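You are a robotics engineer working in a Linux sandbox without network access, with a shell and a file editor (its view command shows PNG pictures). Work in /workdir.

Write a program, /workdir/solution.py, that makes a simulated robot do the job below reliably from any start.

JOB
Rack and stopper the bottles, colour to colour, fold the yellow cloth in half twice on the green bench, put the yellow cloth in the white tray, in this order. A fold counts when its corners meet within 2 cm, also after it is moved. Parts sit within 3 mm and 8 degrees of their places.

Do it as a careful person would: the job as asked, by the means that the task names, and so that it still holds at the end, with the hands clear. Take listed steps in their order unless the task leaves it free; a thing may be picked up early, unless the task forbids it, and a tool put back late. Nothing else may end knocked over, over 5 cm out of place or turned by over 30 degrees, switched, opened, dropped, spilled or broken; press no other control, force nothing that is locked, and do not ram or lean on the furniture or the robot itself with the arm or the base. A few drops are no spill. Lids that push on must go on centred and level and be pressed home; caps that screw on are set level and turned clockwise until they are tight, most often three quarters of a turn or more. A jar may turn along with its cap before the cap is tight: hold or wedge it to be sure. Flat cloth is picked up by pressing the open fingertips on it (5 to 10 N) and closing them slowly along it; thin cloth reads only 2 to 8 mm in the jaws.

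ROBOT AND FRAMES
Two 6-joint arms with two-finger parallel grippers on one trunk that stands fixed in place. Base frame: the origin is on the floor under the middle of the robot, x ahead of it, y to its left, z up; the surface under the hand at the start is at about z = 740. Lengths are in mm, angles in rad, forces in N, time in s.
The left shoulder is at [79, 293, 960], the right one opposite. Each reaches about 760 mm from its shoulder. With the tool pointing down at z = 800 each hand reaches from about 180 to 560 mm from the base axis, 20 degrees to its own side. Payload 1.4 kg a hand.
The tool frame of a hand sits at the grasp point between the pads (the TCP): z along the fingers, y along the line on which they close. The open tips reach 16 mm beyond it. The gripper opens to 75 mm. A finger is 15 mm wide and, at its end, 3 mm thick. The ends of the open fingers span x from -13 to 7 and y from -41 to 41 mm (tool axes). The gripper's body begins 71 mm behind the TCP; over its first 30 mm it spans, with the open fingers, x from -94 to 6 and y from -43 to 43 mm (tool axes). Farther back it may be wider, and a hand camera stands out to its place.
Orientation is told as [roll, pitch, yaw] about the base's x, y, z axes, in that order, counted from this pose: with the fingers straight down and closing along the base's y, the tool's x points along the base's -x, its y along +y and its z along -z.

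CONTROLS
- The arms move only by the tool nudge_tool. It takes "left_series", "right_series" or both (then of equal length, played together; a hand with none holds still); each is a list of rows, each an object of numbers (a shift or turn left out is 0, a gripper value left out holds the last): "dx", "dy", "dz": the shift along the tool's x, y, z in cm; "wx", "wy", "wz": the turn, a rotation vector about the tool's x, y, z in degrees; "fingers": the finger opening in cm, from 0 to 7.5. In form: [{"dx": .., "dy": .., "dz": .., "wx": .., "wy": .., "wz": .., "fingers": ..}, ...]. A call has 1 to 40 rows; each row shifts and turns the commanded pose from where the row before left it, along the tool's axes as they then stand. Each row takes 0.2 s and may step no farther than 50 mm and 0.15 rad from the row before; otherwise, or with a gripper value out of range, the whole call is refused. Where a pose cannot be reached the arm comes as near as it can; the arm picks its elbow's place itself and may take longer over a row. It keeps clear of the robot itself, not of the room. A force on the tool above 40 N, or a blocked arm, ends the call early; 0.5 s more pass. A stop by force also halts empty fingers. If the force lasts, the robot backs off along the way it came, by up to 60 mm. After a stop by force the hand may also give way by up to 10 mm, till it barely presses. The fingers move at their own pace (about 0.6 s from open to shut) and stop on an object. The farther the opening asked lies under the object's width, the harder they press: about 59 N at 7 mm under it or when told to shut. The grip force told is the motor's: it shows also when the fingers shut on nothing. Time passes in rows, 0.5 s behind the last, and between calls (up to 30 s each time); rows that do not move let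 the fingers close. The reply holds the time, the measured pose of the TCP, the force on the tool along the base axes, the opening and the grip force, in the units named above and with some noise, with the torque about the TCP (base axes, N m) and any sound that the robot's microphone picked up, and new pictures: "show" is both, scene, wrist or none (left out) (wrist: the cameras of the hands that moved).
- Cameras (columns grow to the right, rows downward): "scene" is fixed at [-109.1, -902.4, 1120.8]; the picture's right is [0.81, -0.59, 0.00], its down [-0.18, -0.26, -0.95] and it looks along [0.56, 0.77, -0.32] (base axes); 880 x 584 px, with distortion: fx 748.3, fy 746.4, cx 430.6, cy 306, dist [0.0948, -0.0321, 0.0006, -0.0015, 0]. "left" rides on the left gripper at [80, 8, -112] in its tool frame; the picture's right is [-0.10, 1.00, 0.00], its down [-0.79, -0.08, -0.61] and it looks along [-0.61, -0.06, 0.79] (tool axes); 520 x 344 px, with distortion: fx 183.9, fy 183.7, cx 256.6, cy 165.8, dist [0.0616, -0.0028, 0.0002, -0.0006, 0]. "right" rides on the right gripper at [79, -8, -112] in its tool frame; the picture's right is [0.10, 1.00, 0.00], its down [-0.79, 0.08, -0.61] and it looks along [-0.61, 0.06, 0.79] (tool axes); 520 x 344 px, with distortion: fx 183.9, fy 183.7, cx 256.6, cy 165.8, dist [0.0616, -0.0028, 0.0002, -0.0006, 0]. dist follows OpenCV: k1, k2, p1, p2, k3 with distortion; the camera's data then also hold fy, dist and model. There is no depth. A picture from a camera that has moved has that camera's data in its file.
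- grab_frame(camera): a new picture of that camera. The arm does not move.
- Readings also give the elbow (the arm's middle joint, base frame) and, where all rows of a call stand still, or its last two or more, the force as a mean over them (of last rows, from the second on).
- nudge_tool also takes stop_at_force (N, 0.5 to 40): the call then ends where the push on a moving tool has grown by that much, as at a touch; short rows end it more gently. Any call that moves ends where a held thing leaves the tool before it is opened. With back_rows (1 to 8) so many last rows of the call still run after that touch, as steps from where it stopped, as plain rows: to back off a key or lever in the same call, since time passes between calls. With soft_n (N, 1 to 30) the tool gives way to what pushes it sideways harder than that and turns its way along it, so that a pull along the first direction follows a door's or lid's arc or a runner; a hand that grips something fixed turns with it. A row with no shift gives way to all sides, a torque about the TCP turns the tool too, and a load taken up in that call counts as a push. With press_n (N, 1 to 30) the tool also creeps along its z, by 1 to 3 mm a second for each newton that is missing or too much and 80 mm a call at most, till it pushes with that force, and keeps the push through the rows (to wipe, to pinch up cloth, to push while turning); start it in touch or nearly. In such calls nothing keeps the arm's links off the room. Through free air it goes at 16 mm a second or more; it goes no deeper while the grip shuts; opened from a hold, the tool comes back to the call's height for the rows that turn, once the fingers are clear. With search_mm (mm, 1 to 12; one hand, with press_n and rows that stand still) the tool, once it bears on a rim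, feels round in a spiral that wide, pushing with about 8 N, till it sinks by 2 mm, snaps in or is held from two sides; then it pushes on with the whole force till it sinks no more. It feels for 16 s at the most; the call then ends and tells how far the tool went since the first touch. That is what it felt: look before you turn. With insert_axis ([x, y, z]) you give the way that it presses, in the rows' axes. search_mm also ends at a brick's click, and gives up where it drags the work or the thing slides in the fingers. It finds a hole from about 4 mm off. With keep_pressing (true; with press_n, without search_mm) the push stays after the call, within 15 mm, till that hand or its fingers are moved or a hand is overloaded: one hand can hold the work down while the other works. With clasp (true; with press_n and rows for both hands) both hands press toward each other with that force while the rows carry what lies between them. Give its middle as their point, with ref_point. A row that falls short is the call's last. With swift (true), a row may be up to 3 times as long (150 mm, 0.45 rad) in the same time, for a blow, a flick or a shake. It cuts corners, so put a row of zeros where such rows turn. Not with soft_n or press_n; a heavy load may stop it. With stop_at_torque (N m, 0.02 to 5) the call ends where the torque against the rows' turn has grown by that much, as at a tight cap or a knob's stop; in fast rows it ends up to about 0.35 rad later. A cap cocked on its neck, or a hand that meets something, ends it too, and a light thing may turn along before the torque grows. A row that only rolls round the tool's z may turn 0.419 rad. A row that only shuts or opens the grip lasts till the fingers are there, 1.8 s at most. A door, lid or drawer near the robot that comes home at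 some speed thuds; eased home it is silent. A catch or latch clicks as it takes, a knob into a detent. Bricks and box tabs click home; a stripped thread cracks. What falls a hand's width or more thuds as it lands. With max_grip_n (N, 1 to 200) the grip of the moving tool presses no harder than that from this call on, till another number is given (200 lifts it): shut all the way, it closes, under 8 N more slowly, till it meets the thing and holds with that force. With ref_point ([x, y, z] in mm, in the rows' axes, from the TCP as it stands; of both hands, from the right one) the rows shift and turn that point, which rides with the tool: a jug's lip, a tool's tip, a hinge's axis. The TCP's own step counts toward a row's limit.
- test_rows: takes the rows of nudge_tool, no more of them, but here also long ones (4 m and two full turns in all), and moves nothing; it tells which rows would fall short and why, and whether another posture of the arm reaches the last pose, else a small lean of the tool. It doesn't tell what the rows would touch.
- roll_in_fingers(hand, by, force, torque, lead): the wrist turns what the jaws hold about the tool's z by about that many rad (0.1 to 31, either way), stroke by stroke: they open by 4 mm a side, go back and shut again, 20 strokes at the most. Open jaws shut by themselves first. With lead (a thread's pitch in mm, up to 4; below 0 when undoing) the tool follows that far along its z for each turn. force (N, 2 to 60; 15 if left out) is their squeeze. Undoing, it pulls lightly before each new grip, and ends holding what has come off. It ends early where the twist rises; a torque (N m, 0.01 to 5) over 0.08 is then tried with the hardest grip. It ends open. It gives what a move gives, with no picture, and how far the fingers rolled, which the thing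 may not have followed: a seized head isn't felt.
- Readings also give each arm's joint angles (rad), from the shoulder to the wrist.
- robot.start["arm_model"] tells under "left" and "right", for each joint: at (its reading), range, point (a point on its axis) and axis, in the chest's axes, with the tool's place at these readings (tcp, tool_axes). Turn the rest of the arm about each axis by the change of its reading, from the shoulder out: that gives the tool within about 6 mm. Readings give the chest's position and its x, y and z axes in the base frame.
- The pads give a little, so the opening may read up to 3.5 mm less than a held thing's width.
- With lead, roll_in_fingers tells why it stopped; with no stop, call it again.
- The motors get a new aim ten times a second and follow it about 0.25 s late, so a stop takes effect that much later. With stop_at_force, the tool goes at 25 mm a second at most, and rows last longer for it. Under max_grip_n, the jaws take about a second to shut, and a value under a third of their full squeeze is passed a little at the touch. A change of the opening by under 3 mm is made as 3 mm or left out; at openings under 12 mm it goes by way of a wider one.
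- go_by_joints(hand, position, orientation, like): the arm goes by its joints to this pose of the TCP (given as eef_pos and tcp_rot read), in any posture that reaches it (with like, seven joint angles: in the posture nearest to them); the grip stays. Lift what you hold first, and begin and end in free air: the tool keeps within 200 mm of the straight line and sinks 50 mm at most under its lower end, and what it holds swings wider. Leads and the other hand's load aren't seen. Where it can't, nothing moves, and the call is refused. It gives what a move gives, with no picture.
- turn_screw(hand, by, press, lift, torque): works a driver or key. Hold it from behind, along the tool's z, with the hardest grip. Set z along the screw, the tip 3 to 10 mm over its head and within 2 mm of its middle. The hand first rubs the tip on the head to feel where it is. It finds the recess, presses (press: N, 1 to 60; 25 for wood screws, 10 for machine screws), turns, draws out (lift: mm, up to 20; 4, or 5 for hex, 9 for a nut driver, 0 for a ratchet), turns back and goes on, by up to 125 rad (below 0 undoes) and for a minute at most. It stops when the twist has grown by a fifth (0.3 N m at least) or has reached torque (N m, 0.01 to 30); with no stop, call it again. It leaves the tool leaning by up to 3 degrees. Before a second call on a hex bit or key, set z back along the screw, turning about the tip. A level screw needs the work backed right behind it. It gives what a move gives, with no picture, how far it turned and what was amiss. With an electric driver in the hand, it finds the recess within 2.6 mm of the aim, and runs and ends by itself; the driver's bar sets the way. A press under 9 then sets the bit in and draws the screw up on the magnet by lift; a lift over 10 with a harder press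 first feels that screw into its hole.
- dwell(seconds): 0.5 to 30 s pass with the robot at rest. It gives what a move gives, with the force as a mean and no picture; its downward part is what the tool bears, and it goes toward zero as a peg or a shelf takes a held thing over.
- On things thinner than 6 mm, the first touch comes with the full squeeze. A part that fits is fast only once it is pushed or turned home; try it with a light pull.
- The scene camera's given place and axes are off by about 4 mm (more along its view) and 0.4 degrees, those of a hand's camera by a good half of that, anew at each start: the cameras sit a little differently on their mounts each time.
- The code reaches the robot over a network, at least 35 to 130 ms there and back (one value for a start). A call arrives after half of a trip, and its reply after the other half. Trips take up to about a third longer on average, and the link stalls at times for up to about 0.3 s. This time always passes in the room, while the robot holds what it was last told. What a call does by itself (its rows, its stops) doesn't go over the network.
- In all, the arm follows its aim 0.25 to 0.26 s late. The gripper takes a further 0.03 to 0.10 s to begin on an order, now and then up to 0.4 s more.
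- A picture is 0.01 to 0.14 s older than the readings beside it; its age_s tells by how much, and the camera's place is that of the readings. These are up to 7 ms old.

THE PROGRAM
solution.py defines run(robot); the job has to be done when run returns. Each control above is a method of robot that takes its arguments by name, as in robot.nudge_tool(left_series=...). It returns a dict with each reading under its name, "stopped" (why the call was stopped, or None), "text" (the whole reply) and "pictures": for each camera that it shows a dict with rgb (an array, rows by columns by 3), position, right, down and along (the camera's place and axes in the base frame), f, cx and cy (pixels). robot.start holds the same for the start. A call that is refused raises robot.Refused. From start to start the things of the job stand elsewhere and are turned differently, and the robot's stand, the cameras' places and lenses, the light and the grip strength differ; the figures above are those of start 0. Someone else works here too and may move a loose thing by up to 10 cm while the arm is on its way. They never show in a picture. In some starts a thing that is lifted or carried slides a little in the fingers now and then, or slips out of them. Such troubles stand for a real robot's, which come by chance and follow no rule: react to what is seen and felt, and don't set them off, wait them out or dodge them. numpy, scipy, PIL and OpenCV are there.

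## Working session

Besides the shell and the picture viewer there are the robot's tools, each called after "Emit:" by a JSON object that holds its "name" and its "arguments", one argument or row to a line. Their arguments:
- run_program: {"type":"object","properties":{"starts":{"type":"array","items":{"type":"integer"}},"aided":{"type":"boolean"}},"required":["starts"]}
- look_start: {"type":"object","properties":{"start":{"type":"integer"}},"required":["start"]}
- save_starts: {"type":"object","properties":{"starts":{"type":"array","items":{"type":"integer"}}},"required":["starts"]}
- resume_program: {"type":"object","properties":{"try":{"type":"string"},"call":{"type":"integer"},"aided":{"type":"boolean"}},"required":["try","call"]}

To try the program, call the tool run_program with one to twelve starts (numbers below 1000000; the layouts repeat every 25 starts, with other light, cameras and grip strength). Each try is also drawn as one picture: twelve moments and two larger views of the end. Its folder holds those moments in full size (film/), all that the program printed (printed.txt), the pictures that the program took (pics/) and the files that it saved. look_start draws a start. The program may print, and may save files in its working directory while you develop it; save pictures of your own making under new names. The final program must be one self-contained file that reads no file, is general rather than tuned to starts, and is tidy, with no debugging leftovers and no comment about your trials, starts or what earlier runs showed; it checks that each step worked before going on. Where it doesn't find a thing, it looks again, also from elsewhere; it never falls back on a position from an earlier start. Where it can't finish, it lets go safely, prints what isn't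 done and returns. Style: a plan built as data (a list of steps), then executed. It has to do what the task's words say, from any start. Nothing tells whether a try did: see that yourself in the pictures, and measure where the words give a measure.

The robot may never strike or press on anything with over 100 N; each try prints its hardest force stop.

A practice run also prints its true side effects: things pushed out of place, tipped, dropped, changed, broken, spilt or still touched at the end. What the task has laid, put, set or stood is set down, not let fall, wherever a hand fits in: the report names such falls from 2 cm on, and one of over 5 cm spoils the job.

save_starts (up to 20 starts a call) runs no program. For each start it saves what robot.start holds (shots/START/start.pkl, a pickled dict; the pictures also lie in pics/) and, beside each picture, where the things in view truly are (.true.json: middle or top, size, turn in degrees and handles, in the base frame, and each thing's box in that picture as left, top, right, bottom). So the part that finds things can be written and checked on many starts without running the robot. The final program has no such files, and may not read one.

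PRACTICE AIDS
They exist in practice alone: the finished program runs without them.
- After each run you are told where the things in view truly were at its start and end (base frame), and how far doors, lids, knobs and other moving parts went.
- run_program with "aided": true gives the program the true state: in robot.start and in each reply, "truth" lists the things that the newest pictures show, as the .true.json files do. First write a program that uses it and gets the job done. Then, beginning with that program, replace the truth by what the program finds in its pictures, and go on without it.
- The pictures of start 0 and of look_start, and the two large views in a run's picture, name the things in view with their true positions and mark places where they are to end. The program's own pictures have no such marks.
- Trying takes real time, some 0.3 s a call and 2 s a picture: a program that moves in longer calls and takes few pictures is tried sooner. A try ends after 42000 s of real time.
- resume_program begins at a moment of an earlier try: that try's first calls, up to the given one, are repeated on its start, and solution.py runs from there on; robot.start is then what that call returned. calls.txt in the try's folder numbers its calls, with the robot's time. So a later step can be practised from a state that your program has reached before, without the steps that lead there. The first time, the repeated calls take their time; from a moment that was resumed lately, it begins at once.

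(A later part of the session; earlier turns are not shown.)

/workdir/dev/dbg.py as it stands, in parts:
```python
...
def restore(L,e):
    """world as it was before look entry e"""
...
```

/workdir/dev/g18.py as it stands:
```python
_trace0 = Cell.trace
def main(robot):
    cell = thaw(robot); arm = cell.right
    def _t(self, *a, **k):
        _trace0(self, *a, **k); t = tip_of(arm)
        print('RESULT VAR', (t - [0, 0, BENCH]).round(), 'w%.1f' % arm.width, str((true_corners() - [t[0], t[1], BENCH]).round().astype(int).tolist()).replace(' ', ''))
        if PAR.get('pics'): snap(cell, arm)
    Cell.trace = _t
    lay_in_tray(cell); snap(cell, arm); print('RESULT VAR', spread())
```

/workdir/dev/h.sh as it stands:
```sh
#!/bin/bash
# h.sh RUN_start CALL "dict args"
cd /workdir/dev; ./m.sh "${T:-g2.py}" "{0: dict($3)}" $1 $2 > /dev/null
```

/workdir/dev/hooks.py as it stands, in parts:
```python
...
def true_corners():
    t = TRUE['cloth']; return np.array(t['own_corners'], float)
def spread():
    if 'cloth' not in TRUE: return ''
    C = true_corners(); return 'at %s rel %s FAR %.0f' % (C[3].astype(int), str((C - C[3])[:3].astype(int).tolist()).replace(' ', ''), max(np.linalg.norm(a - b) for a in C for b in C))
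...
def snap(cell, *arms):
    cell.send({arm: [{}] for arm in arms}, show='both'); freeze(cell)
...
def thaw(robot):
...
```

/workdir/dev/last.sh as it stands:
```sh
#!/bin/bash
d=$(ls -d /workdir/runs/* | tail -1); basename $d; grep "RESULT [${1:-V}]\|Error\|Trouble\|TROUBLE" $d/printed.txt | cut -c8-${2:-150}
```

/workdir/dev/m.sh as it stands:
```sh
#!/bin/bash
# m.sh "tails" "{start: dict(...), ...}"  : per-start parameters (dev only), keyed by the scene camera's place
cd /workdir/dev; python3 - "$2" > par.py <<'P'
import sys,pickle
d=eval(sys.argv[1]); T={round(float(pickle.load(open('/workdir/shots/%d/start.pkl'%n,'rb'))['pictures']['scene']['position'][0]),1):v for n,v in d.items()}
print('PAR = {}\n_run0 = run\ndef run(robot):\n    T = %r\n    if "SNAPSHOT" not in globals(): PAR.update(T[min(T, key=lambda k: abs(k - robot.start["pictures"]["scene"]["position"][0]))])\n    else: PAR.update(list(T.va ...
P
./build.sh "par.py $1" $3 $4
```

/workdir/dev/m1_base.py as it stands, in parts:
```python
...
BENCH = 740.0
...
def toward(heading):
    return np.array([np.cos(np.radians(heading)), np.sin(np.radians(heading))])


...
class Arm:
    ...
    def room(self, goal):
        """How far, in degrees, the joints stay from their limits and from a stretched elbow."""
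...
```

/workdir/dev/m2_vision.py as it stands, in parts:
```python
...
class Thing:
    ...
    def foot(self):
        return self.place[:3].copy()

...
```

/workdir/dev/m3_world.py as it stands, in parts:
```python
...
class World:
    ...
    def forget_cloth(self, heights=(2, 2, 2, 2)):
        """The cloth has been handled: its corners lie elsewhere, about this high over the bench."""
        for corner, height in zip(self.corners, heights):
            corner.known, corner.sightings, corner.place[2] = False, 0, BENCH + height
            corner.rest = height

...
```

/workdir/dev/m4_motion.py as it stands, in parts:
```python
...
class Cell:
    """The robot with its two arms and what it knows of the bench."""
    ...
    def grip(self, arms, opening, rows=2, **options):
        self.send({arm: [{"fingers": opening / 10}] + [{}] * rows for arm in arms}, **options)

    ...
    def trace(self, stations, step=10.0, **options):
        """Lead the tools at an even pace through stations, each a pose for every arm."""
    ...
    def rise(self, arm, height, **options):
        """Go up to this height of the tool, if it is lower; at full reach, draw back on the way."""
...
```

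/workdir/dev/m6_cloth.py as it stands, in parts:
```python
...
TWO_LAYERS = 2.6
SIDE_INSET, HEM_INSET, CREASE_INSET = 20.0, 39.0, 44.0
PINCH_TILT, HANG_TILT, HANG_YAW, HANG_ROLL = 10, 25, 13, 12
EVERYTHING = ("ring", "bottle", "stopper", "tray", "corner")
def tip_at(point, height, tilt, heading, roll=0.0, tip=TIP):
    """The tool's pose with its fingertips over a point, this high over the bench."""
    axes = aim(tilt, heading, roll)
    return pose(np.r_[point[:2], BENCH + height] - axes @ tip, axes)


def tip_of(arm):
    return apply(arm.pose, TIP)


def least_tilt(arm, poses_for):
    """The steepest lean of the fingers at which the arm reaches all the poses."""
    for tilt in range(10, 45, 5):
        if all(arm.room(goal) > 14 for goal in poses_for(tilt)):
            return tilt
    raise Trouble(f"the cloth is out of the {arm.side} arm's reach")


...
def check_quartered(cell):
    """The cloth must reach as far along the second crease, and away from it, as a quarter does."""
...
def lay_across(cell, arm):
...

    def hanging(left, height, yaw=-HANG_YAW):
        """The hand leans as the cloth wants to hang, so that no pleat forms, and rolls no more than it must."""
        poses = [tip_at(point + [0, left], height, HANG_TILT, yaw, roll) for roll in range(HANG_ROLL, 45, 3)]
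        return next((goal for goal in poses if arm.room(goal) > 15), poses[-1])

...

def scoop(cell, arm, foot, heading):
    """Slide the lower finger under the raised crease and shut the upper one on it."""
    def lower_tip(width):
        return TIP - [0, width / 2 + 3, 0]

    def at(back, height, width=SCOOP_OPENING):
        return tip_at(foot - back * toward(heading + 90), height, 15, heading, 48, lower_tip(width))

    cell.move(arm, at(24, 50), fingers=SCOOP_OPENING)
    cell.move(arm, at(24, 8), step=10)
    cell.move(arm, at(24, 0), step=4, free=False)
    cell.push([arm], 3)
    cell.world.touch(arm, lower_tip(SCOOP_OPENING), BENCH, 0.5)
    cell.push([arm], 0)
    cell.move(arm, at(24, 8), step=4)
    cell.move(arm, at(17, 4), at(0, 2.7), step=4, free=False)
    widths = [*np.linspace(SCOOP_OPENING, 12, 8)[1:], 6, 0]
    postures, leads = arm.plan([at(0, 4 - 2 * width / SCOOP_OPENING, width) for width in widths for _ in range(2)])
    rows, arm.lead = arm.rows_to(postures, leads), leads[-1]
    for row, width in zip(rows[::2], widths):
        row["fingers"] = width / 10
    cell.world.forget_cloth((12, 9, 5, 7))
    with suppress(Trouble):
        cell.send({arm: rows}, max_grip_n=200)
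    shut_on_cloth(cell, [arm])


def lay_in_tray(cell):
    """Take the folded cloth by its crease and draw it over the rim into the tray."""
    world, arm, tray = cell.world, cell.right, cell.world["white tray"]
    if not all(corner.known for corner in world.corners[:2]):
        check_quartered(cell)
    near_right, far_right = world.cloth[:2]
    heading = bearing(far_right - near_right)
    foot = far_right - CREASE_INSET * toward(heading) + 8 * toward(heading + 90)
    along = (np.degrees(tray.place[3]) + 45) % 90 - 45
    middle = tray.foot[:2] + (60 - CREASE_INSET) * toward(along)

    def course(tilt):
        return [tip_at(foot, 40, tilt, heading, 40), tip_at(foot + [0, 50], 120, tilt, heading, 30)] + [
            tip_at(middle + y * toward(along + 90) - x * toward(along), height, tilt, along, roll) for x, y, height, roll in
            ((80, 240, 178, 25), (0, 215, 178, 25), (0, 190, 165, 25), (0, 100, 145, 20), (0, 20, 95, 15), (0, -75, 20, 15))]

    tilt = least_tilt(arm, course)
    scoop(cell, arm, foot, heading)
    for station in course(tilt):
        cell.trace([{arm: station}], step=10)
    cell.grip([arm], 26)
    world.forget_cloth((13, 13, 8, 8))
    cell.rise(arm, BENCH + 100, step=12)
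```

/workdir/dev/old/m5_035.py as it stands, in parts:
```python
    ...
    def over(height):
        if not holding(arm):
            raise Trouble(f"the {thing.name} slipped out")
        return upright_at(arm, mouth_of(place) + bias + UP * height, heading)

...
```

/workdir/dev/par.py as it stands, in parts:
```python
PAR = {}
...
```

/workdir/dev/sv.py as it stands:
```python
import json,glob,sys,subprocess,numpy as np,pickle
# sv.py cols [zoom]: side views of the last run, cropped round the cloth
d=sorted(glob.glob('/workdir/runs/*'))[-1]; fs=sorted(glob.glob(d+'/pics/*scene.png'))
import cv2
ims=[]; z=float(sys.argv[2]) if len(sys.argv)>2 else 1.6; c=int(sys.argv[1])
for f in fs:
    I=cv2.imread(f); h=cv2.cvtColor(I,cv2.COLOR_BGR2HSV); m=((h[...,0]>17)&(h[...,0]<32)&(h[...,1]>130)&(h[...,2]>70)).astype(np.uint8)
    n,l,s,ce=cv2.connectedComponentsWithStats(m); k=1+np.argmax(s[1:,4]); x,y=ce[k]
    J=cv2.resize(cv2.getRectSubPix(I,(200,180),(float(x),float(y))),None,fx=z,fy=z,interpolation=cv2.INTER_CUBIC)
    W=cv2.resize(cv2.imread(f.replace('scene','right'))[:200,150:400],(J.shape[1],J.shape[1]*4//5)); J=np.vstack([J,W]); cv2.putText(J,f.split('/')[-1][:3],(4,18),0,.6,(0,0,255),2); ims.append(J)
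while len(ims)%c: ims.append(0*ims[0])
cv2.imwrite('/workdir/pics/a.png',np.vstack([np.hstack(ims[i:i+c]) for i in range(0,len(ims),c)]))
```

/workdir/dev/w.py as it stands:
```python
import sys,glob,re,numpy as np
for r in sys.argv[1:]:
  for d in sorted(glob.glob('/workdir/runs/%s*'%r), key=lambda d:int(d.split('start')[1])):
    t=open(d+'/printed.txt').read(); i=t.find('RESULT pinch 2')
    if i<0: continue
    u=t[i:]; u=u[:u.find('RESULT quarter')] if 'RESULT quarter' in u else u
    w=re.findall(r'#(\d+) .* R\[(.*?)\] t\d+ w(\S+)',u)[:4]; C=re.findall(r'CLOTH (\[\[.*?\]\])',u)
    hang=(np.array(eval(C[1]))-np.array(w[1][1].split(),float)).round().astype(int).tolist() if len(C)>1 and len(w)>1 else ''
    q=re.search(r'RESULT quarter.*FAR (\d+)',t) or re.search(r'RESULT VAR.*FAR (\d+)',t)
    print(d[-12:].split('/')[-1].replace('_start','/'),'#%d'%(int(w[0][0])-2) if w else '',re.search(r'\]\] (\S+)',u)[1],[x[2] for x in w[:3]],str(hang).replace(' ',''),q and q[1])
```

View /workdir/pics/a.png

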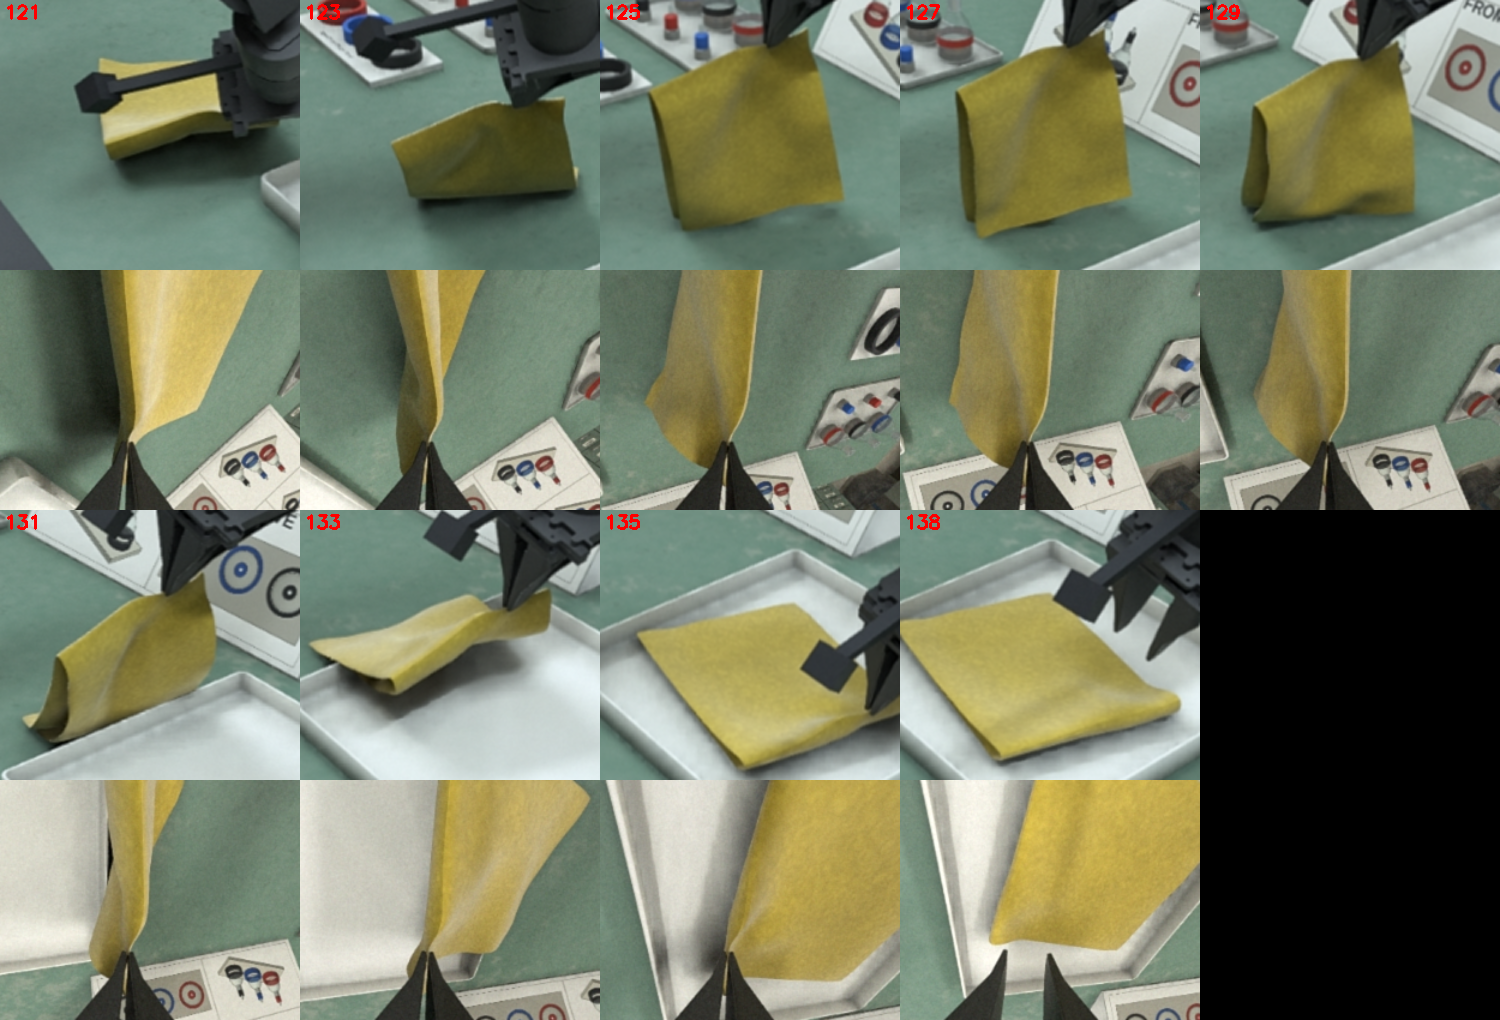

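```bash
cd /workdir/dev; cat v4.py; python3 v4.py 098 | cut -c1-260; sed -n 133,260p m1_base.py
```

```text
import sys,glob,re,collections
R=collections.defaultdict(list)
for r in sys.argv[1:]:
  for d in sorted(glob.glob('/workdir/runs/%s*'%r), key=lambda d:int(d.split('start')[1])):
    t=open(d+'/printed.txt').read(); Q=re.findall(r'RESULT quarter.*FAR (\d+)',t)
    for k,m in enumerate(re.finditer(r'RESULT VAR (\S+) (.*)',t)):
        x=re.match(r'in (\S+) z(\S+) (\S+) w(\S+) tip (\S+) (\S+) w(\S+) FAR (\d+)',m[2])
        if not x: R[m[1]].append(m[2][:40]); continue
        if int(Q[k])<=20: R[m[1]].append('%s.%d %s>%s%s'%(d.split('start')[1],k,Q[k],x[8],' '+x[6] if int(x[8])>17 else ''))
for k,v in R.items(): print(k,' | '.join(v))
base 0.0 14>13 | 4.2 20>19 [[0,-3],[1,0],[1,0]] | 5.1 20>21 [[1,0],[3,1],[3,3]] | 6.0 8>10
roll48 0.1 13>19 [[-1,1],[7,-2],[7,-2]] | 1.0 13>17 | 2.5 19>27 [[1,-1],[5,-7],[4,-11]] | 4.3 19>23 [[1,3],[5,0],[4,-1]] | 6.1 10>24 [[8,-1],[10,-13],[10,-7]] | 8.5 19>20 [[-6,4],[6,-5],[1,-2]]
deep14 0.2 19>18 [[1,-3],[3,2],[2,4]] | 1.1 17>12 | 2.0 11>16 | 8.0 13>17
deep3 0.3 18>21 [[0,1],[0,-4],[2,-3]] | 1.2 12>65 [[-30,-3],[24,-15],[17,-9]] | 2.1 16>18 [[-1,1],[1,0],[2,2]] | 3.0 8>10 | 6.3 20>17 | 8.1 17>22 [[0,3],[6,1],[6,2]] | 9.0 10>18 [[-1,3],[6,-3],[8,-1]]
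r45adv 0.5 17>19 [[-1,2],[1,-2],[0,0]] | 4.1 14>20 [[0,3],[6,-2],[7,-2]] | 5.0 14>20 [[-1,1],[11,-1],[12,-3]] | 9.2 19>22 [[1,0],[3,-2],[3,-2]] | 10.1 8>25 [[0,-6],[-4,14],[-1,12]]
up8 2.2 18>21 [[2,-3],[4,-3],[4,-1]] | 3.1 10>21 [[8,-9],[-3,1],[-7,9]] | 4.0 11>14 | 6.4 17>24 [[8,-3],[8,-4],[8,-1]] | 9.1 18>19 [[1,-2],[1,-3],[3,-2]] | 10.0 11>8
        """The tool's pose at these joint angles, and each joint's point and axis."""
        frame, points, axes = np.eye(4), [], []
        for point, axis, angle in zip(self.points, self.axes, q - self.home):
            points.append(frame[:3, :3] @ point + frame[:3, 3])
            axes.append(frame[:3, :3] @ axis)
            rotation = turn(axis * angle)
            frame = frame @ pose(point - rotation @ point, rotation)
        return frame @ self.tool, np.array(points), np.array(axes)

    def jacobian(self, q):
        tool, points, axes = self.chain(q)
        return tool, np.vstack([np.cross(axes, tool[:3, 3] - points).T, axes.T])

    def solve(self, goal, q):
        """Joint angles that read as this pose, and how far they fall short."""
        weight = np.array([1, 1, 1, 200, 200, 200])
        for _ in range(40):
            tool, jacobian = self.jacobian(q)
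            miss = gap(tool, goal) * weight
            if np.linalg.norm(miss) < 0.02:
                break
            jacobian = jacobian * weight[:, None]
            change = jacobian.T @ np.linalg.solve(jacobian @ jacobian.T + 20 * np.eye(6), miss)
            q = np.clip(q + change * min(1, 0.3 / np.abs(change).max()), *self.range.T)
        return q, np.linalg.norm(miss)

    def truly(self, q, error=None):
        """Where the tool truly is when the joints read q."""
        error = self.error if error is None else error
        tool, points, _ = self.chain(q)
        outward = unit((points[3] - self.base) * [1, 1, 0])
        levers = np.array([(points[3] - points[1]) / 400, (points[2] - points[3]) / 250,
                           (points[3] - tool[:3, 3]) / 150]) @ outward
        sag = np.r_[0, levers * error[self.SAG], 0, 0]
        tool = self.chain(q + error[self.OFFSET] + sag)[0]
        base, slack = error[self.BASE], error[self.SLACK]
        trim = self.trim @ np.r_[error[self.OFFSET], base[3:]]
        tool = pose(self.base + base[:3] - trim, turn(base[3:])) @ pose(-self.base) @ tool
        return shifted(tool, slack[:3], slack[3:])

    @property
    def pose(self):
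        return self.truly(self.q)

    def joints_for(self, goal, q=None):
        """Joint readings at which the tool truly has this pose, and how far they fall short."""
        q, miss = self.q if q is None else q, 0.0
        for _ in range(3):
            q, miss = self.solve(self.chain(q)[0] @ inverse(self.truly(q)) @ goal, q)
        return q, miss

    def room(self, goal):
        """How far, in degrees, the joints stay from their limits and from a stretched elbow."""
        seed = self.home.copy()
        seed[0] = self.axes[0, 2] * np.radians(self.heading_to(goal[:3, 3]))
        q, miss = self.joints_for(goal, seed)
        if miss > 1:
            return -miss
        return float(np.degrees(min(np.min(q - self.range[:, 0]), np.min(self.range[:, 1] - q), q[2] - 0.35)))

    def heading_to(self, point):
        return bearing(np.asarray(point)[:2] - self.base[:2])

    def rows_to(self, postures, leads):
        """Rows for nudge_tool that command these postures, with the push changing evenly to the one wanted."""
        rows, command = [], self.command
        pushes = np.linspace(self.push, self.push_wanted, len(postures) + 1)[1:]
        self.push = self.push_wanted
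        for q, lead, push in zip(postures, leads, pushes):
            goal = self.chain(q + lead - push * self.jacobian(q)[1][2] / self.STIFFNESS)[0]
            step = inverse(command) @ goal
            shift, rotation = step[:3, 3], turn_of(step[:3, :3])
            excess = max(np.linalg.norm(shift) / 49, np.linalg.norm(rotation) / 0.147, 1)
            shift, rotation = shift / excess, rotation / excess
            command = command @ pose(shift, turn(rotation))
            rows.append(dict(zip(("dx", "dy", "dz", "wx", "wy", "wz"),
                                 map(float, np.r_[shift / 10, np.degrees(rotation)]))))
        self.command = command
        return rows

    def plan(self, path):
        """Postures along a path, each with the lead that makes up for the joints' friction."""
        postures, leads, q, lead = [], [], self.q, self.lead
        for goal in path:
            last, (q, miss) = q, self.joints_for(goal, q)
            if miss > 2 or q[2] < min(0.45, last[2]):
                raise Trouble(f"the {self.side} arm cannot reach {goal[:3, 3].round()}")
            share = np.minimum(np.abs(q - last) / np.radians(0.15), 1)
            lead = lead + share * (np.where(q > last, self.lag[1], self.lag[0]) - lead)
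            postures.append(q)
            leads.append(lead)
        return postures, leads

    def stretch(self):
        """How far each joint's command lies beyond its reading."""
        return self.solve(self.command, self.q)[0] - self.q

    def learn(self, motion):
        """Note how the joints trailed in a free move that ended with this motion."""
        if self.adrift:
            self.command, self.adrift = self.chain(self.q + self.lead)[0], False
        stretch = self.stretch()
        for joint in np.flatnonzero(np.abs(motion) > np.radians(0.4)):
            way = int(motion[joint] > 0)
            change = np.clip(stretch[joint] - self.lag[way, joint], -0.012, 0.012)
            self.lag[way, joint] += 0.5 * change
            self.lag[1 - way, joint] += 0.15 * change
```

```bash
cd /workdir/dev; cp m6_cloth.py old/m6_124.py
python3 - <<'E'
s=open('m6_cloth.py').read()
a=s.index('    def hanging(left, height, yaw=-HANG_YAW):'); b=s.index('def scoop(')
s=s[:a]+'''    def over(left):
        """The way leads to the right and outward, so that the cloth ends in line with the tray."""
        return point + [DRIFT * (110 - left), left]

    def hanging(left, height):
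        """The hand leans as the cloth wants to hang, so that no pleat forms, and rolls no more than it must."""
        poses = [tip_at(over(left), height, HANG_TILT, HANG_YAW, roll) for roll in range(HANG_ROLL, 45, 3)]
        return next((goal for goal in poses if arm.room(goal) > 15), poses[-1])

    lift = [tip_at(point, 30, PINCH_TILT, heading), tip_at(point + [0, 20], 120, HANG_TILT, heading, 10),
            hanging(90, 198), hanging(160, 198), hanging(155, 188)]
    # The hanging ends skim the bench until they all trail; only then does the hand come down.
    lay = [hanging(70, 160), hanging(-45, 118), tip_at(over(-140), 12, 15, 4, 32)]
    for stations in (lift, lay):
        cell.trace([{arm: station} for station in stations], step=9)
    cell.grip([arm], 24)
    world.forget_cloth((12, 9, 5, 7))
    world.cloth_edge = tuple(tip_of(arm)[:2] + [-95, 80])
    cell.rise(arm, BENCH + 125, step=12)


'''+s[b:]
s=s.replace('PINCH_TILT, HANG_TILT, HANG_YAW, HANG_ROLL = 10, 25, 13, 12','PINCH_TILT, HANG_TILT, HANG_YAW, HANG_ROLL, DRIFT = 10, 25, 10, 12, 0.44')
a=s.index('    foot = far_right - CREASE_INSET'); b=s.index('    tilt = least_tilt(arm, course)\n    scoop')
s=s[:a]+'''    foot = (near_right + far_right) / 2 + 8 * toward(heading + 90)
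    along = (np.degrees(tray.place[3]) + 45) % 90 - 45

    def course(tilt):
        return [tip_at(foot, 30, tilt, heading, 48), tip_at(foot - 15 * toward(heading + 90), 60, tilt, heading, 48)] + [
            tip_at(tray.foot[:2] + y * toward(along + 90), height, tilt, along, roll) for y, height, roll in
            ((100, 65, 45), (-10, 55, 40), (-80, 22, 25))]

'''+s[b:]
s=s.replace('SIDE_INSET, HEM_INSET, CREASE_INSET = 20.0, 39.0, 44.0','SIDE_INSET, HEM_INSET = 20.0, 39.0')
open('m6_cloth.py','w').write(s)
E
cat > g19.py <<'E'
_trace0 = Cell.trace
def main(robot):
    cell = thaw(robot); arm = cell.right
    lay_across(cell, arm); check_quartered(cell)
    def _t(self, *a, **k):
        _trace0(self, *a, **k); t = tip_of(arm)
        print('RESULT VAR', (t - [0, 0, BENCH]).round(), 'w%.1f' % arm.width, str((true_corners() - [t[0], t[1], BENCH]).round().astype(int).tolist()).replace(' ', ''))
        if PAR.get('pics'): snap(cell, arm)
    Cell.trace = _t
    lay_in_tray(cell); snap(cell, arm); print('RESULT VAR', spread())
E
python3 w.py 124
```

```text
124/128 #67 4.5 ['4.2', '4.0', '4.0'] [[91,-45,-139],[91,-52,-136],[100,-47,-124],[89,-41,-141]] 9
124/129 #67 5.5 ['5.5', '3.5', '3.3'] [[98,-169,-196],[102,-174,-197],[106,-165,-193],[104,-167,-195]] 12
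124/130 #69 6.0 ['5.8', '3.3', '3.3'] [[104,-171,-193],[106,-175,-194],[108,-162,-191],[104,-161,-193]] 14
124/131 #81 3.8 ['3.8', '3.8', '3.8'] [[65,-149,-200],[72,-155,-201],[77,-151,-198],[76,-151,-200]] 13
124/132 #73 5.4 ['5.4', '5.0', '5.0'] [[74,-150,-200],[78,-156,-201],[85,-149,-198],[83,-151,-200]] 11
124/133 #75 5.5 ['5.5', '5.2', '5.2'] [[82,-154,-199],[87,-162,-200],[96,-155,-197],[93,-156,-200]] 14
124/134 #87 3.4 ['3.4', '3.4', '3.4'] [[84,-40,-143],[84,-52,-139],[91,-50,-123],[81,-36,-146]] 13
124/135 #75 4.6 ['4.6', '4.3', '4.3'] [[94,-168,-194],[98,-172,-195],[106,-166,-192],[102,-168,-193]] 11
124/136 #79 5.5 ['5.2', '4.1', '4.1'] [[86,-50,-138],[86,-58,-136],[91,-50,-125],[83,-46,-141]] 11
124/137 #67 5.2 ['5.2', '3.4', '3.4'] [[100,-178,-197],[103,-182,-198],[107,-170,-194],[104,-172,-196]] 12
124/138 #67 4.8 ['4.8', '4.5', '4.5'] [[92,-34,-142],[92,-44,-140],[116,-12,-122],[92,-30,-144]] 13
124/139 #75 3.7 ['3.7', '3.7', '3.7'] [[72,-152,-200],[81,-161,-201],[84,-156,-198],[82,-155,-200]] 12
```

```bash
cd /workdir/dev; T=g19.py ./h.sh 124_start137 67 "pics=1"; sed -n 66,68p ../runs/124_start137/calls.txt; grep -n "^#6[5-8]" ../runs/124_start137/printed.txt | cut -c1-100
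```

```text
66 117.7 s nudge_tool
67 119.0 s nudge_tool
68 125.2 s nudge_tool
108:#65 116s push<press_on:1483<fold_across:1558 R[393.2 -59.1 759.4] t10 w54.4 F[ 2.  1. 10.] 
110:#66 118s grip<raise_ridge:1566<raise_ridge:1849 R[392.6 -60.  759.3] t10 w22.5 F[ 2.  1. 11.] 
112:#67 119s push<raise_ridge:1567<raise_ridge:1849 R[393.3 -59.7 759.7] t10 w22.5 F[-0.  0.  5.] 
115:#68 125s grip<shut_on_cloth:1495<shut_on_cloth:1855 R[393.4 -59.5 759.9] t10 w5.2 F[ 0. -0.  5.]
```

Emit:
{"name": "resume_program", "arguments": {
  "try": "124_start137",
  "call": 67,
  "aided": true
}}

```text
start 137: the program ran to its end; ended at 199 s after 38 calls; force stops 0; side effects: none; picture: runs/126_start137/film.png
truly, at the start (base frame, mm): bottle rack middle [440.0, 260.0, 753.0], turned -90.0 degrees; red density bottle middle [644.0, 195.0, 783.0], turned -89.0 degrees; red stopper middle [573.0, 266.0, 765.0], turned -89.0 degrees; blue density bottle middle [642.0, 339.0, 783.0], turned -89.0 degrees; blue stopper middle [574.0, 194.0, 765.0], turned -89.0 degrees; black density bottle middle [643.0, 267.0, 783.0], turned -89.0 degrees; black stopper middle [572.0, 338.0, 765.0], turned -89.0 degrees; yellow cloth middle [514.0, -60.0, 741.0], its own corners [[367.0, -226.0, 741.0], [664.0, -229.0, 742.0], [662.0, 110.0, 741.0], [364.0, 106.0, 746.0]], 100% lying open; green bench top [520.0, -60.0, 740.0], turned -90.0 degrees; cloth tray top [510.0, -390.0, 744.0], turned -90.0 degrees
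truly, at the end (base frame, mm): bottle rack middle [440.0, 260.0, 753.0], turned -90.0 degrees; red density bottle middle [644.0, 195.0, 783.0], turned -89.0 degrees; blue density bottle middle [642.0, 339.0, 783.0], turned -89.0 degrees; blue stopper middle [574.0, 194.0, 765.0], turned -89.0 degrees; black density bottle middle [643.0, 267.0, 783.0], turned -89.0 degrees; black stopper middle [572.0, 338.0, 765.0], turned -89.0 degrees; yellow cloth middle [505.0, -399.0, 748.0], its own corners [[562.0, -315.0, 747.0], [566.0, -315.0, 745.0], [585.0, -322.0, 745.0], [576.0, -317.0, 745.0]], 28% lying open; green bench top [520.0, -60.0, 740.0], turned -90.0 degrees; cloth tray top [510.0, -390.0, 744.0], turned -90.0 degrees; white tray middle [510.0, -390.0, 752.0], turned -90.0 degrees
```

```bash
cd /workdir/dev; ./last.sh Vqs; python3 sv.py 6 1.25
```

```text
126_start137
quarter [0] -14.530690787109705 at [575 -64 741] rel [[-16,0,2],[-11,-3,0],[8,-8,0]] FAR 25
shut [3.1]
scoop 3.1 at [574 -67 741] rel [[-15,3,2],[-10,0,0],[8,-8,0]] FAR 26
VAR [ 461. -207.   28.] w2.9 [[97,133,3],[101,130,1],[118,120,2],[111,128,1]]
VAR [ 462. -222.   60.] w2.9 [[87,120,2],[92,118,1],[110,108,2],[102,116,1]]
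VAR [ 506. -290.   64.] w2.9 [[51,138,2],[56,137,1],[76,133,2],[66,138,1]]
VAR [ 506. -400.   54.] w2.9 [[59,126,22],[63,126,19],[83,123,19],[74,126,20]]
VAR [ 508. -470.   24.] w2.9 [[54,155,7],[58,155,5],[77,148,5],[68,153,5]]
VAR at [ 576 -317  745] rel [[-14,2,2],[-10,2,0],[9,-5,0]] FAR 24
```

View /workdir/pics/a.png

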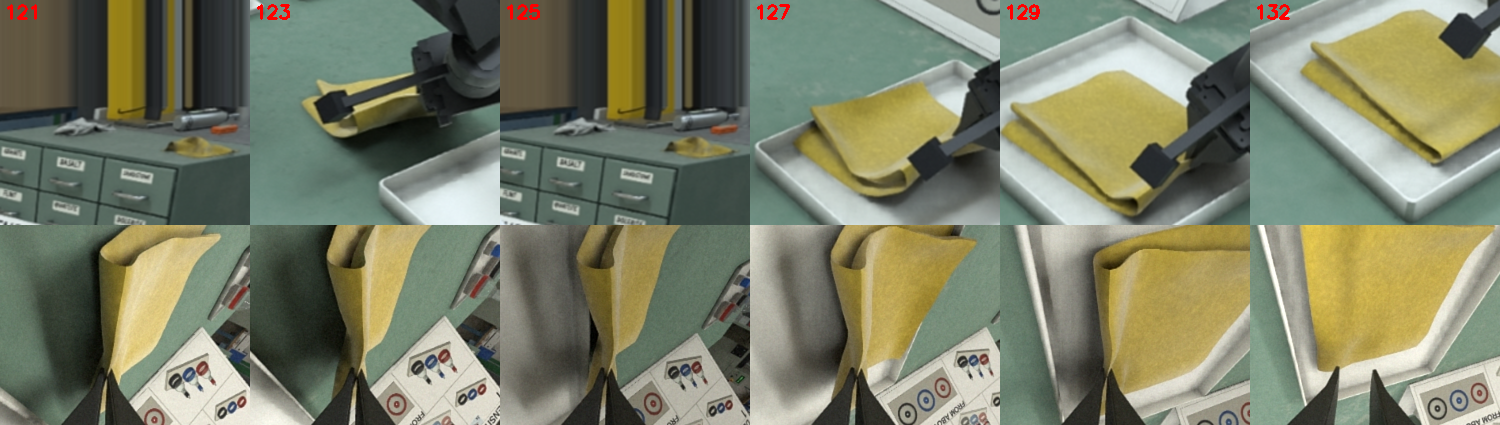

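```bash
cd /workdir/dev
python3 - <<'E'
s=open('m6_cloth.py').read(); o=open('old/m6_124.py').read()
s=s[:s.index('    def over(left):')]+o[o.index('    def hanging(left, height, yaw=-HANG_YAW):'):o.index('def scoop(')]+s[s.index('def scoop('):]
s=s.replace('PINCH_TILT, HANG_TILT, HANG_YAW, HANG_ROLL, DRIFT = 10, 25, 10, 12, 0.44','PINCH_TILT, HANG_TILT, HANG_YAW, HANG_ROLL = 10, 25, 13, 12')
a=s.index('    def course(tilt):\n        return [tip_at(foot, 30'); b=s.index('    tilt = least_tilt(arm, course)\n    scoop')
s=s[:a]+'''    def course(tilt):
        """The cloth never hangs free, which would let its inner layers sag; it trails into line with the tray."""
        return [tip_at(foot, 30, tilt, heading, 48)] + [
            tip_at(tray.foot[:2] + x * toward(along) + y * toward(along + 90), height, tilt, along + yaw, roll)
            for x, y, height, yaw, roll in
            ((-20, 175, 45, 10, 45), (35, 130, 62, 20, 45), (40, -10, 55, 10, 40), (25, -75, 22, 5, 25))]

'''+s[b:]
open('m6_cloth.py','w').write(s)
E
python3 - <<'E'
s=open('/workdir/dev/sv.py').read()
s=s.replace("n,l,s,ce=cv2.connectedComponentsWithStats(m);","m[:200]=0; n,l,s,ce=cv2.connectedComponentsWithStats(m);")
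open('/workdir/dev/sv.py','w').write(s)
E
T=g18.py ./h.sh 124_start137 83 "pics=1"
```

```text
(no output)
```

Emit:
{"name": "resume_program", "arguments": {
  "try": "124_start137",
  "call": 83,
  "aided": true
}}

```text
start 137: the program ran to its end; ended at 160 s after 0 calls; force stops 0; side effects: none; picture: runs/127_start137/film.png
truly, at the start (base frame, mm): bottle rack middle [440.0, 260.0, 753.0], turned -90.0 degrees; red density bottle middle [644.0, 195.0, 783.0], turned -89.0 degrees; red stopper middle [573.0, 266.0, 765.0], turned -89.0 degrees; blue density bottle middle [642.0, 339.0, 783.0], turned -89.0 degrees; blue stopper middle [574.0, 194.0, 765.0], turned -89.0 degrees; black density bottle middle [643.0, 267.0, 783.0], turned -89.0 degrees; black stopper middle [572.0, 338.0, 765.0], turned -89.0 degrees; yellow cloth middle [514.0, -60.0, 741.0], its own corners [[367.0, -226.0, 741.0], [664.0, -229.0, 742.0], [662.0, 110.0, 741.0], [364.0, 106.0, 746.0]], 100% lying open; green bench top [520.0, -60.0, 740.0], turned -90.0 degrees; cloth tray top [510.0, -390.0, 744.0], turned -90.0 degrees
truly, at the end (base frame, mm): bottle rack middle [440.0, 260.0, 753.0], turned -90.0 degrees; red density bottle middle [644.0, 195.0, 783.0], turned -89.0 degrees; red stopper middle [573.0, 266.0, 765.0], turned -89.0 degrees; blue density bottle middle [642.0, 339.0, 783.0], turned -89.0 degrees; blue stopper middle [574.0, 194.0, 765.0], turned -89.0 degrees; black density bottle middle [643.0, 267.0, 783.0], turned -89.0 degrees; black stopper middle [572.0, 338.0, 765.0], turned -89.0 degrees; yellow cloth middle [393.0, -128.0, 745.0], its own corners [[487.0, -88.0, 742.0], [490.0, -92.0, 741.0], [494.0, -81.0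, 745.0], [491.0, -82.0, 743.0]], 27% lying open; green bench top [520.0, -60.0, 740.0], turned -90.0 degrees; cloth tray top [510.0, -390.0, 744.0], turned -90.0 degrees; white tray middle [510.0, -390.0, 752.0], turned -90.0 degrees
```

```bash
cd /workdir/dev; ./last.sh Vqs; python3 sv.py 6 1.25
```

```text
127_start137
_in_tray(cell); snap(cell, arm); print('RESULT VAR', spread())
se Trouble(f"the cloth is out of the {arm.side} arm's reach")
th>.Trouble: the cloth is out of the right arm's reachTraceback (most recent call last):
  File "/workdir/dev/sv.py", line 12, in <module>
    cv2.imwrite('/workdir/pics/a.png',np.vstack([np.hstack(ims[i:i+c]) for i in range(0,len(ims),c)]))
                                      ~~~~~~~~~^^^^^^^^^^^^^^^^^^^^^^^^^^^^^^^^^^^^^^^^^^^^^^^^^^^^^^
    return _nx.concatenate(arrs, 0, dtype=dtype, casting=casting)
           ~~~~~~~~~~~~~~~^^^^^^^^^^^^^^^^^^^^^^^^^^^^^^^^^^^^^^^
ValueError: need at least one array to concatenate
```

View /workdir/pics/a.png

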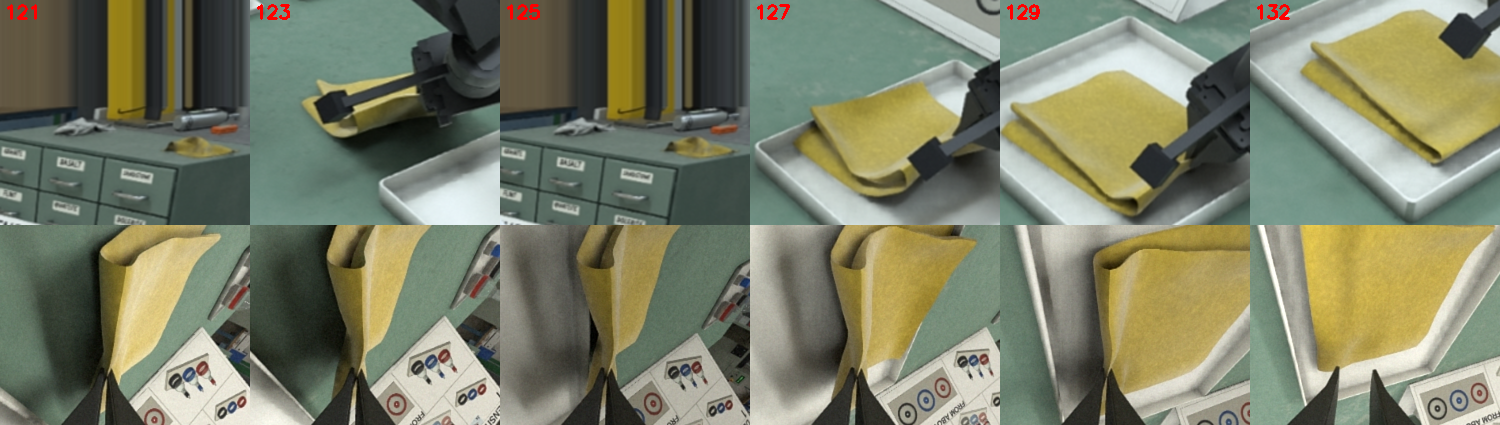

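```bash
cd /workdir/dev; cat > t_r2.py <<'E'
from dbg import *
L=pickle.load(open('/workdir/runs/124_start137/log.pkl','rb'))
W=restore(L,[e for e in L if e[0]=='look'][-2]); arm=W.arms['right']
for yc in (40,-60,-160):
  print('yc',yc)
  for name,p,h,yaw,rolls in (('foot',(360,yc-135),30,-24,(48,)),('foot',(360,yc-135),30,-10,(48,)),('a',(490,yc-155),45,10,(45,30)),('b',(545,yc-200),62,20,(45,30,20)),('b',(545,yc-200),62,0,(45,30,20)),('c',(550,yc-340),55,10,(40,25,15)),('c',(550,yc-340),55,0,(40,25,15)),('d',(535,yc-405),22,5,(25,15)),('d',(535,yc-405),22,-5,(25,15))):
    for roll in rolls: print('  ',name,yaw,roll,[int(arm.room(tip_at(p,h,t,yaw,roll))) for t in range(10,50,5)])
E
python3 t_r2.py
```

```text
yc 40
   foot -24 48 [28, 24, 21, 18, 16, 14, 13, 9]
   foot -10 48 [38, 33, 28, 24, 20, 17, 13, 5]
   a 10 45 [41, 42, 43, 44, 46, 49, 52, 49]
   a 10 30 [45, 55, 58, 60, 61, 62, 56, 50]
   b 20 45 [-18, -1, 27, 38, 38, 38, 39, 41]
   b 20 30 [-8, 19, 36, 49, 53, 53, 53, 54]
   b 20 20 [-7, 26, 40, 51, 62, 63, 63, 63]
   b 0 45 [40, 43, 45, 47, 49, 52, 55, 55]
   b 0 30 [36, 49, 59, 62, 64, 66, 65, 60]
   b 0 20 [32, 44, 54, 64, 72, 74, 68, 62]
   c 10 40 [-26, -1, 27, 41, 41, 40, 40, 40]
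   c 10 25 [-6, 25, 37, 48, 55, 54, 54, 54]
   c 10 15 [17, 31, 42, 53, 63, 64, 64, 63]
   c 0 40 [12, 32, 44, 44, 45, 45, 46, 48]
   c 0 25 [23, 36, 47, 58, 60, 60, 61, 62]
   c 0 15 [25, 37, 48, 58, 68, 70, 69, 62]
   d 5 25 [14, 30, 42, 53, 54, 53, 52, 52]
   d 5 15 [26, 38, 48, 58, 64, 63, 62, 61]
   d -5 25 [29, 41, 52, 59, 58, 59, 59, 59]
   d -5 15 [33, 44, 54, 64, 69, 69, 65, 59]
yc -60
   foot -24 48 [29, 24, 19, 15, 11, 8, 2, -48]
   foot -10 48 [40, 35, 29, 24, 19, 14, 11, 2]
   a 10 45 [32, 39, 39, 39, 39, 40, 41, 43]
   a 10 30 [38, 48, 54, 54, 54, 55, 55, 49]
   b 20 45 [-53, -32, -6, 25, 35, 34, 33, 33]
   b 20 30 [-15, 9, 26, 39, 48, 47, 46, 45]
   b 20 20 [-6, 23, 35, 45, 56, 56, 55, 54]
   b 0 45 [24, 39, 40, 41, 42, 43, 45, 48]
   b 0 30 [28, 40, 51, 56, 57, 58, 59, 60]
   b 0 20 [28, 40, 51, 61, 67, 68, 66, 60]
   c 10 40 [-44, -37, -17, -2, 27, 37, 35, 34]
   c 10 25 [-25, -10, 16, 33, 44, 50, 48, 46]
   c 10 15 [-10, 15, 31, 42, 52, 59, 57, 55]
   c 0 40 [-27, -11, 16, 34, 40, 40, 40, 40]
   c 0 25 [-13, 15, 33, 45, 55, 54, 53, 53]
   c 0 15 [-6, 26, 39, 50, 60, 64, 63, 62]
   d 5 25 [-23, -13, 12, 31, 43, 49, 47, 45]
   d 5 15 [-11, 15, 32, 44, 54, 57, 55, 53]
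   d -5 25 [-16, 11, 31, 44, 54, 53, 52, 51]
   d -5 15 [-6, 26, 40, 51, 61, 62, 61, 60]
yc -160
   foot -24 48 [39, 35, 29, 23, 18, 13, 9, 3]
   foot -10 48 [38, 37, 36, 35, 29, 24, 18, 14]
   a 10 45 [10, 22, 34, 36, 35, 34, 34, 34]
   a 10 30 [25, 35, 45, 50, 49, 48, 47, 47]
   b 20 45 [-55, -69, -47, -19, 0, 25, 30, 28]
   b 20 30 [-44, -35, -2, 20, 32, 43, 41, 39]
   b 20 20 [-31, 2, 22, 33, 44, 52, 49, 47]
   b 0 45 [-28, 7, 29, 37, 37, 37, 37, 38]
   b 0 30 [-6, 25, 38, 49, 52, 51, 51, 52]
   b 0 20 [16, 30, 42, 52, 62, 61, 61, 61]
   c 10 40 [-80, -68, -58, -42, -34, -17, 3, 28]
   c 10 25 [-50, -47, -30, -19, -6, 25, 38, 41]
   c 10 15 [-37, -28, -12, 12, 30, 41, 51, 49]
   c 0 40 [-63, -54, -42, -26, -5, 23, 35, 34]
   c 0 25 [-42, -36, -16, 6, 29, 42, 48, 47]
   c 0 15 [-32, -19, 3, 27, 41, 51, 57, 55]
   d 5 25 [-65, -64, -48, -31, -13, 7, 28, 40]
   d 5 15 [-55, -38, -23, -5, 19, 33, 44, 48]
   d -5 25 [-62, -48, -27, -11, 15, 33, 45, 46]
   d -5 15 [-46, -29, -11, 16, 33, 45, 54, 54]
```

```bash
cd /workdir/dev; python3 - <<'E'
s=open('m6_cloth.py').read()
a=s.index('    def course(tilt):\n        """The cloth never'); b=s.index('    cell.grip([arm], 26)')
s=s[:a]+'''    def station(ahead, left, height, roll):
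        point = tray.foot[:2] + ahead * toward(along) + left * toward(along + 90)
        tilt = least_tilt(arm, lambda tilt: [tip_at(point, height, tilt, along, roll)])
        return tip_at(point, height, max(tilt, SCOOP_TILT), along, roll)

    # The cloth never hangs free, which would let its inner layers sag; it trails into line with the tray.
    course = [tip_at(foot, 30, SCOOP_TILT, heading, SCOOP_ROLL), station(-20, 175, 45, 42), station(35, 130, 62, 35),
              station(35, -10, 55, 30), station(20, -75, 22, 25)]
    scoop(cell, arm, foot, heading)
    for goal in course:
        cell.trace([{arm: goal}], step=10)
'''+s[b:]
s=s.replace('height, 15, heading, 48, lower_tip(width))','height, SCOOP_TILT, heading, SCOOP_ROLL, lower_tip(width))')
s=s.replace('PINCH_TILT, HANG_TILT, HANG_YAW, HANG_ROLL = 10, 25, 13, 12','PINCH_TILT, HANG_TILT, HANG_YAW, HANG_ROLL, SCOOP_TILT, SCOOP_ROLL = 10, 25, 13, 12, 15, 48')
open('m6_cloth.py','w').write(s)
E
T=g18.py ./h.sh 124_start137 83 "pics=1"
```

```text
(no output)
```

Emit:
{"name": "resume_program", "arguments": {
  "try": "124_start137",
  "call": 83,
  "aided": true
}}

```text
start 137: the program ran to its end; ended at 201 s after 22 calls; force stops 0; side effects: none; picture: runs/128_start137/film.png
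truly, at the start (base frame, mm): bottle rack middle [440.0, 260.0, 753.0], turned -90.0 degrees; red density bottle middle [644.0, 195.0, 783.0], turned -89.0 degrees; red stopper middle [573.0, 266.0, 765.0], turned -89.0 degrees; blue density bottle middle [642.0, 339.0, 783.0], turned -89.0 degrees; blue stopper middle [574.0, 194.0, 765.0], turned -89.0 degrees; black density bottle middle [643.0, 267.0, 783.0], turned -89.0 degrees; black stopper middle [572.0, 338.0, 765.0], turned -89.0 degrees; yellow cloth middle [514.0, -60.0, 741.0], its own corners [[367.0, -226.0, 741.0], [664.0, -229.0, 742.0], [662.0, 110.0, 741.0], [364.0, 106.0, 746.0]], 100% lying open; green bench top [520.0, -60.0, 740.0], turned -90.0 degrees; cloth tray top [510.0, -390.0, 744.0], turned -90.0 degrees
truly, at the end (base frame, mm): bottle rack middle [440.0, 260.0, 753.0], turned -90.0 degrees; red density bottle middle [644.0, 195.0, 783.0], turned -89.0 degrees; red stopper middle [573.0, 266.0, 765.0], turned -89.0 degrees; blue density bottle middle [642.0, 339.0, 783.0], turned -89.0 degrees; blue stopper middle [574.0, 194.0, 765.0], turned -89.0 degrees; black density bottle middle [643.0, 267.0, 783.0], turned -89.0 degrees; black stopper middle [572.0, 338.0, 765.0], turned -89.0 degrees; yellow cloth middle [530.0, -397.0, 748.0], its own corners [[607.0, -325.0, 746.0], [610.0, -326.0, 745.0], [609.0, -323.0, 749.0], [607.0, -322.0, 748.0]], 26% lying open; green bench top [520.0, -60.0, 740.0], turned -90.0 degrees; cloth tray top [510.0, -390.0, 744.0], turned -90.0 degrees; white tray middle [510.0, -390.0, 752.0], turned -90.0 degrees
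```

```bash
cd /workdir/dev; ./last.sh Vqs; python3 sv.py 6 1.25
```

```text
128_start137
shut [3.1]
scoop 3.1 at [491 -82 743] rel [[-4,-6,-1],[-1,-10,-2],[3,-2,1]] FAR 10
VAR [ 358. -196.   31.] w2.9 [[127,101,2],[130,97,1],[132,104,5],[130,106,3]]
VAR [ 483. -213.   48.] w2.9 [[32,139,2],[36,138,1],[33,146,5],[30,145,3]]
VAR [ 539. -261.   62.] w2.9 [[38,135,2],[43,133,1],[41,141,5],[37,141,3]]
VAR [ 538. -400.   56.] w2.9 [[79,123,6],[82,121,5],[81,125,12],[78,125,8]]
VAR [ 523. -465.   25.] w2.9 [[84,140,6],[87,139,5],[86,142,9],[84,142,8]]
VAR at [ 607 -322  748] rel [[0,-3,-2],[3,-4,-3],[2,-1,1]] FAR 6
```

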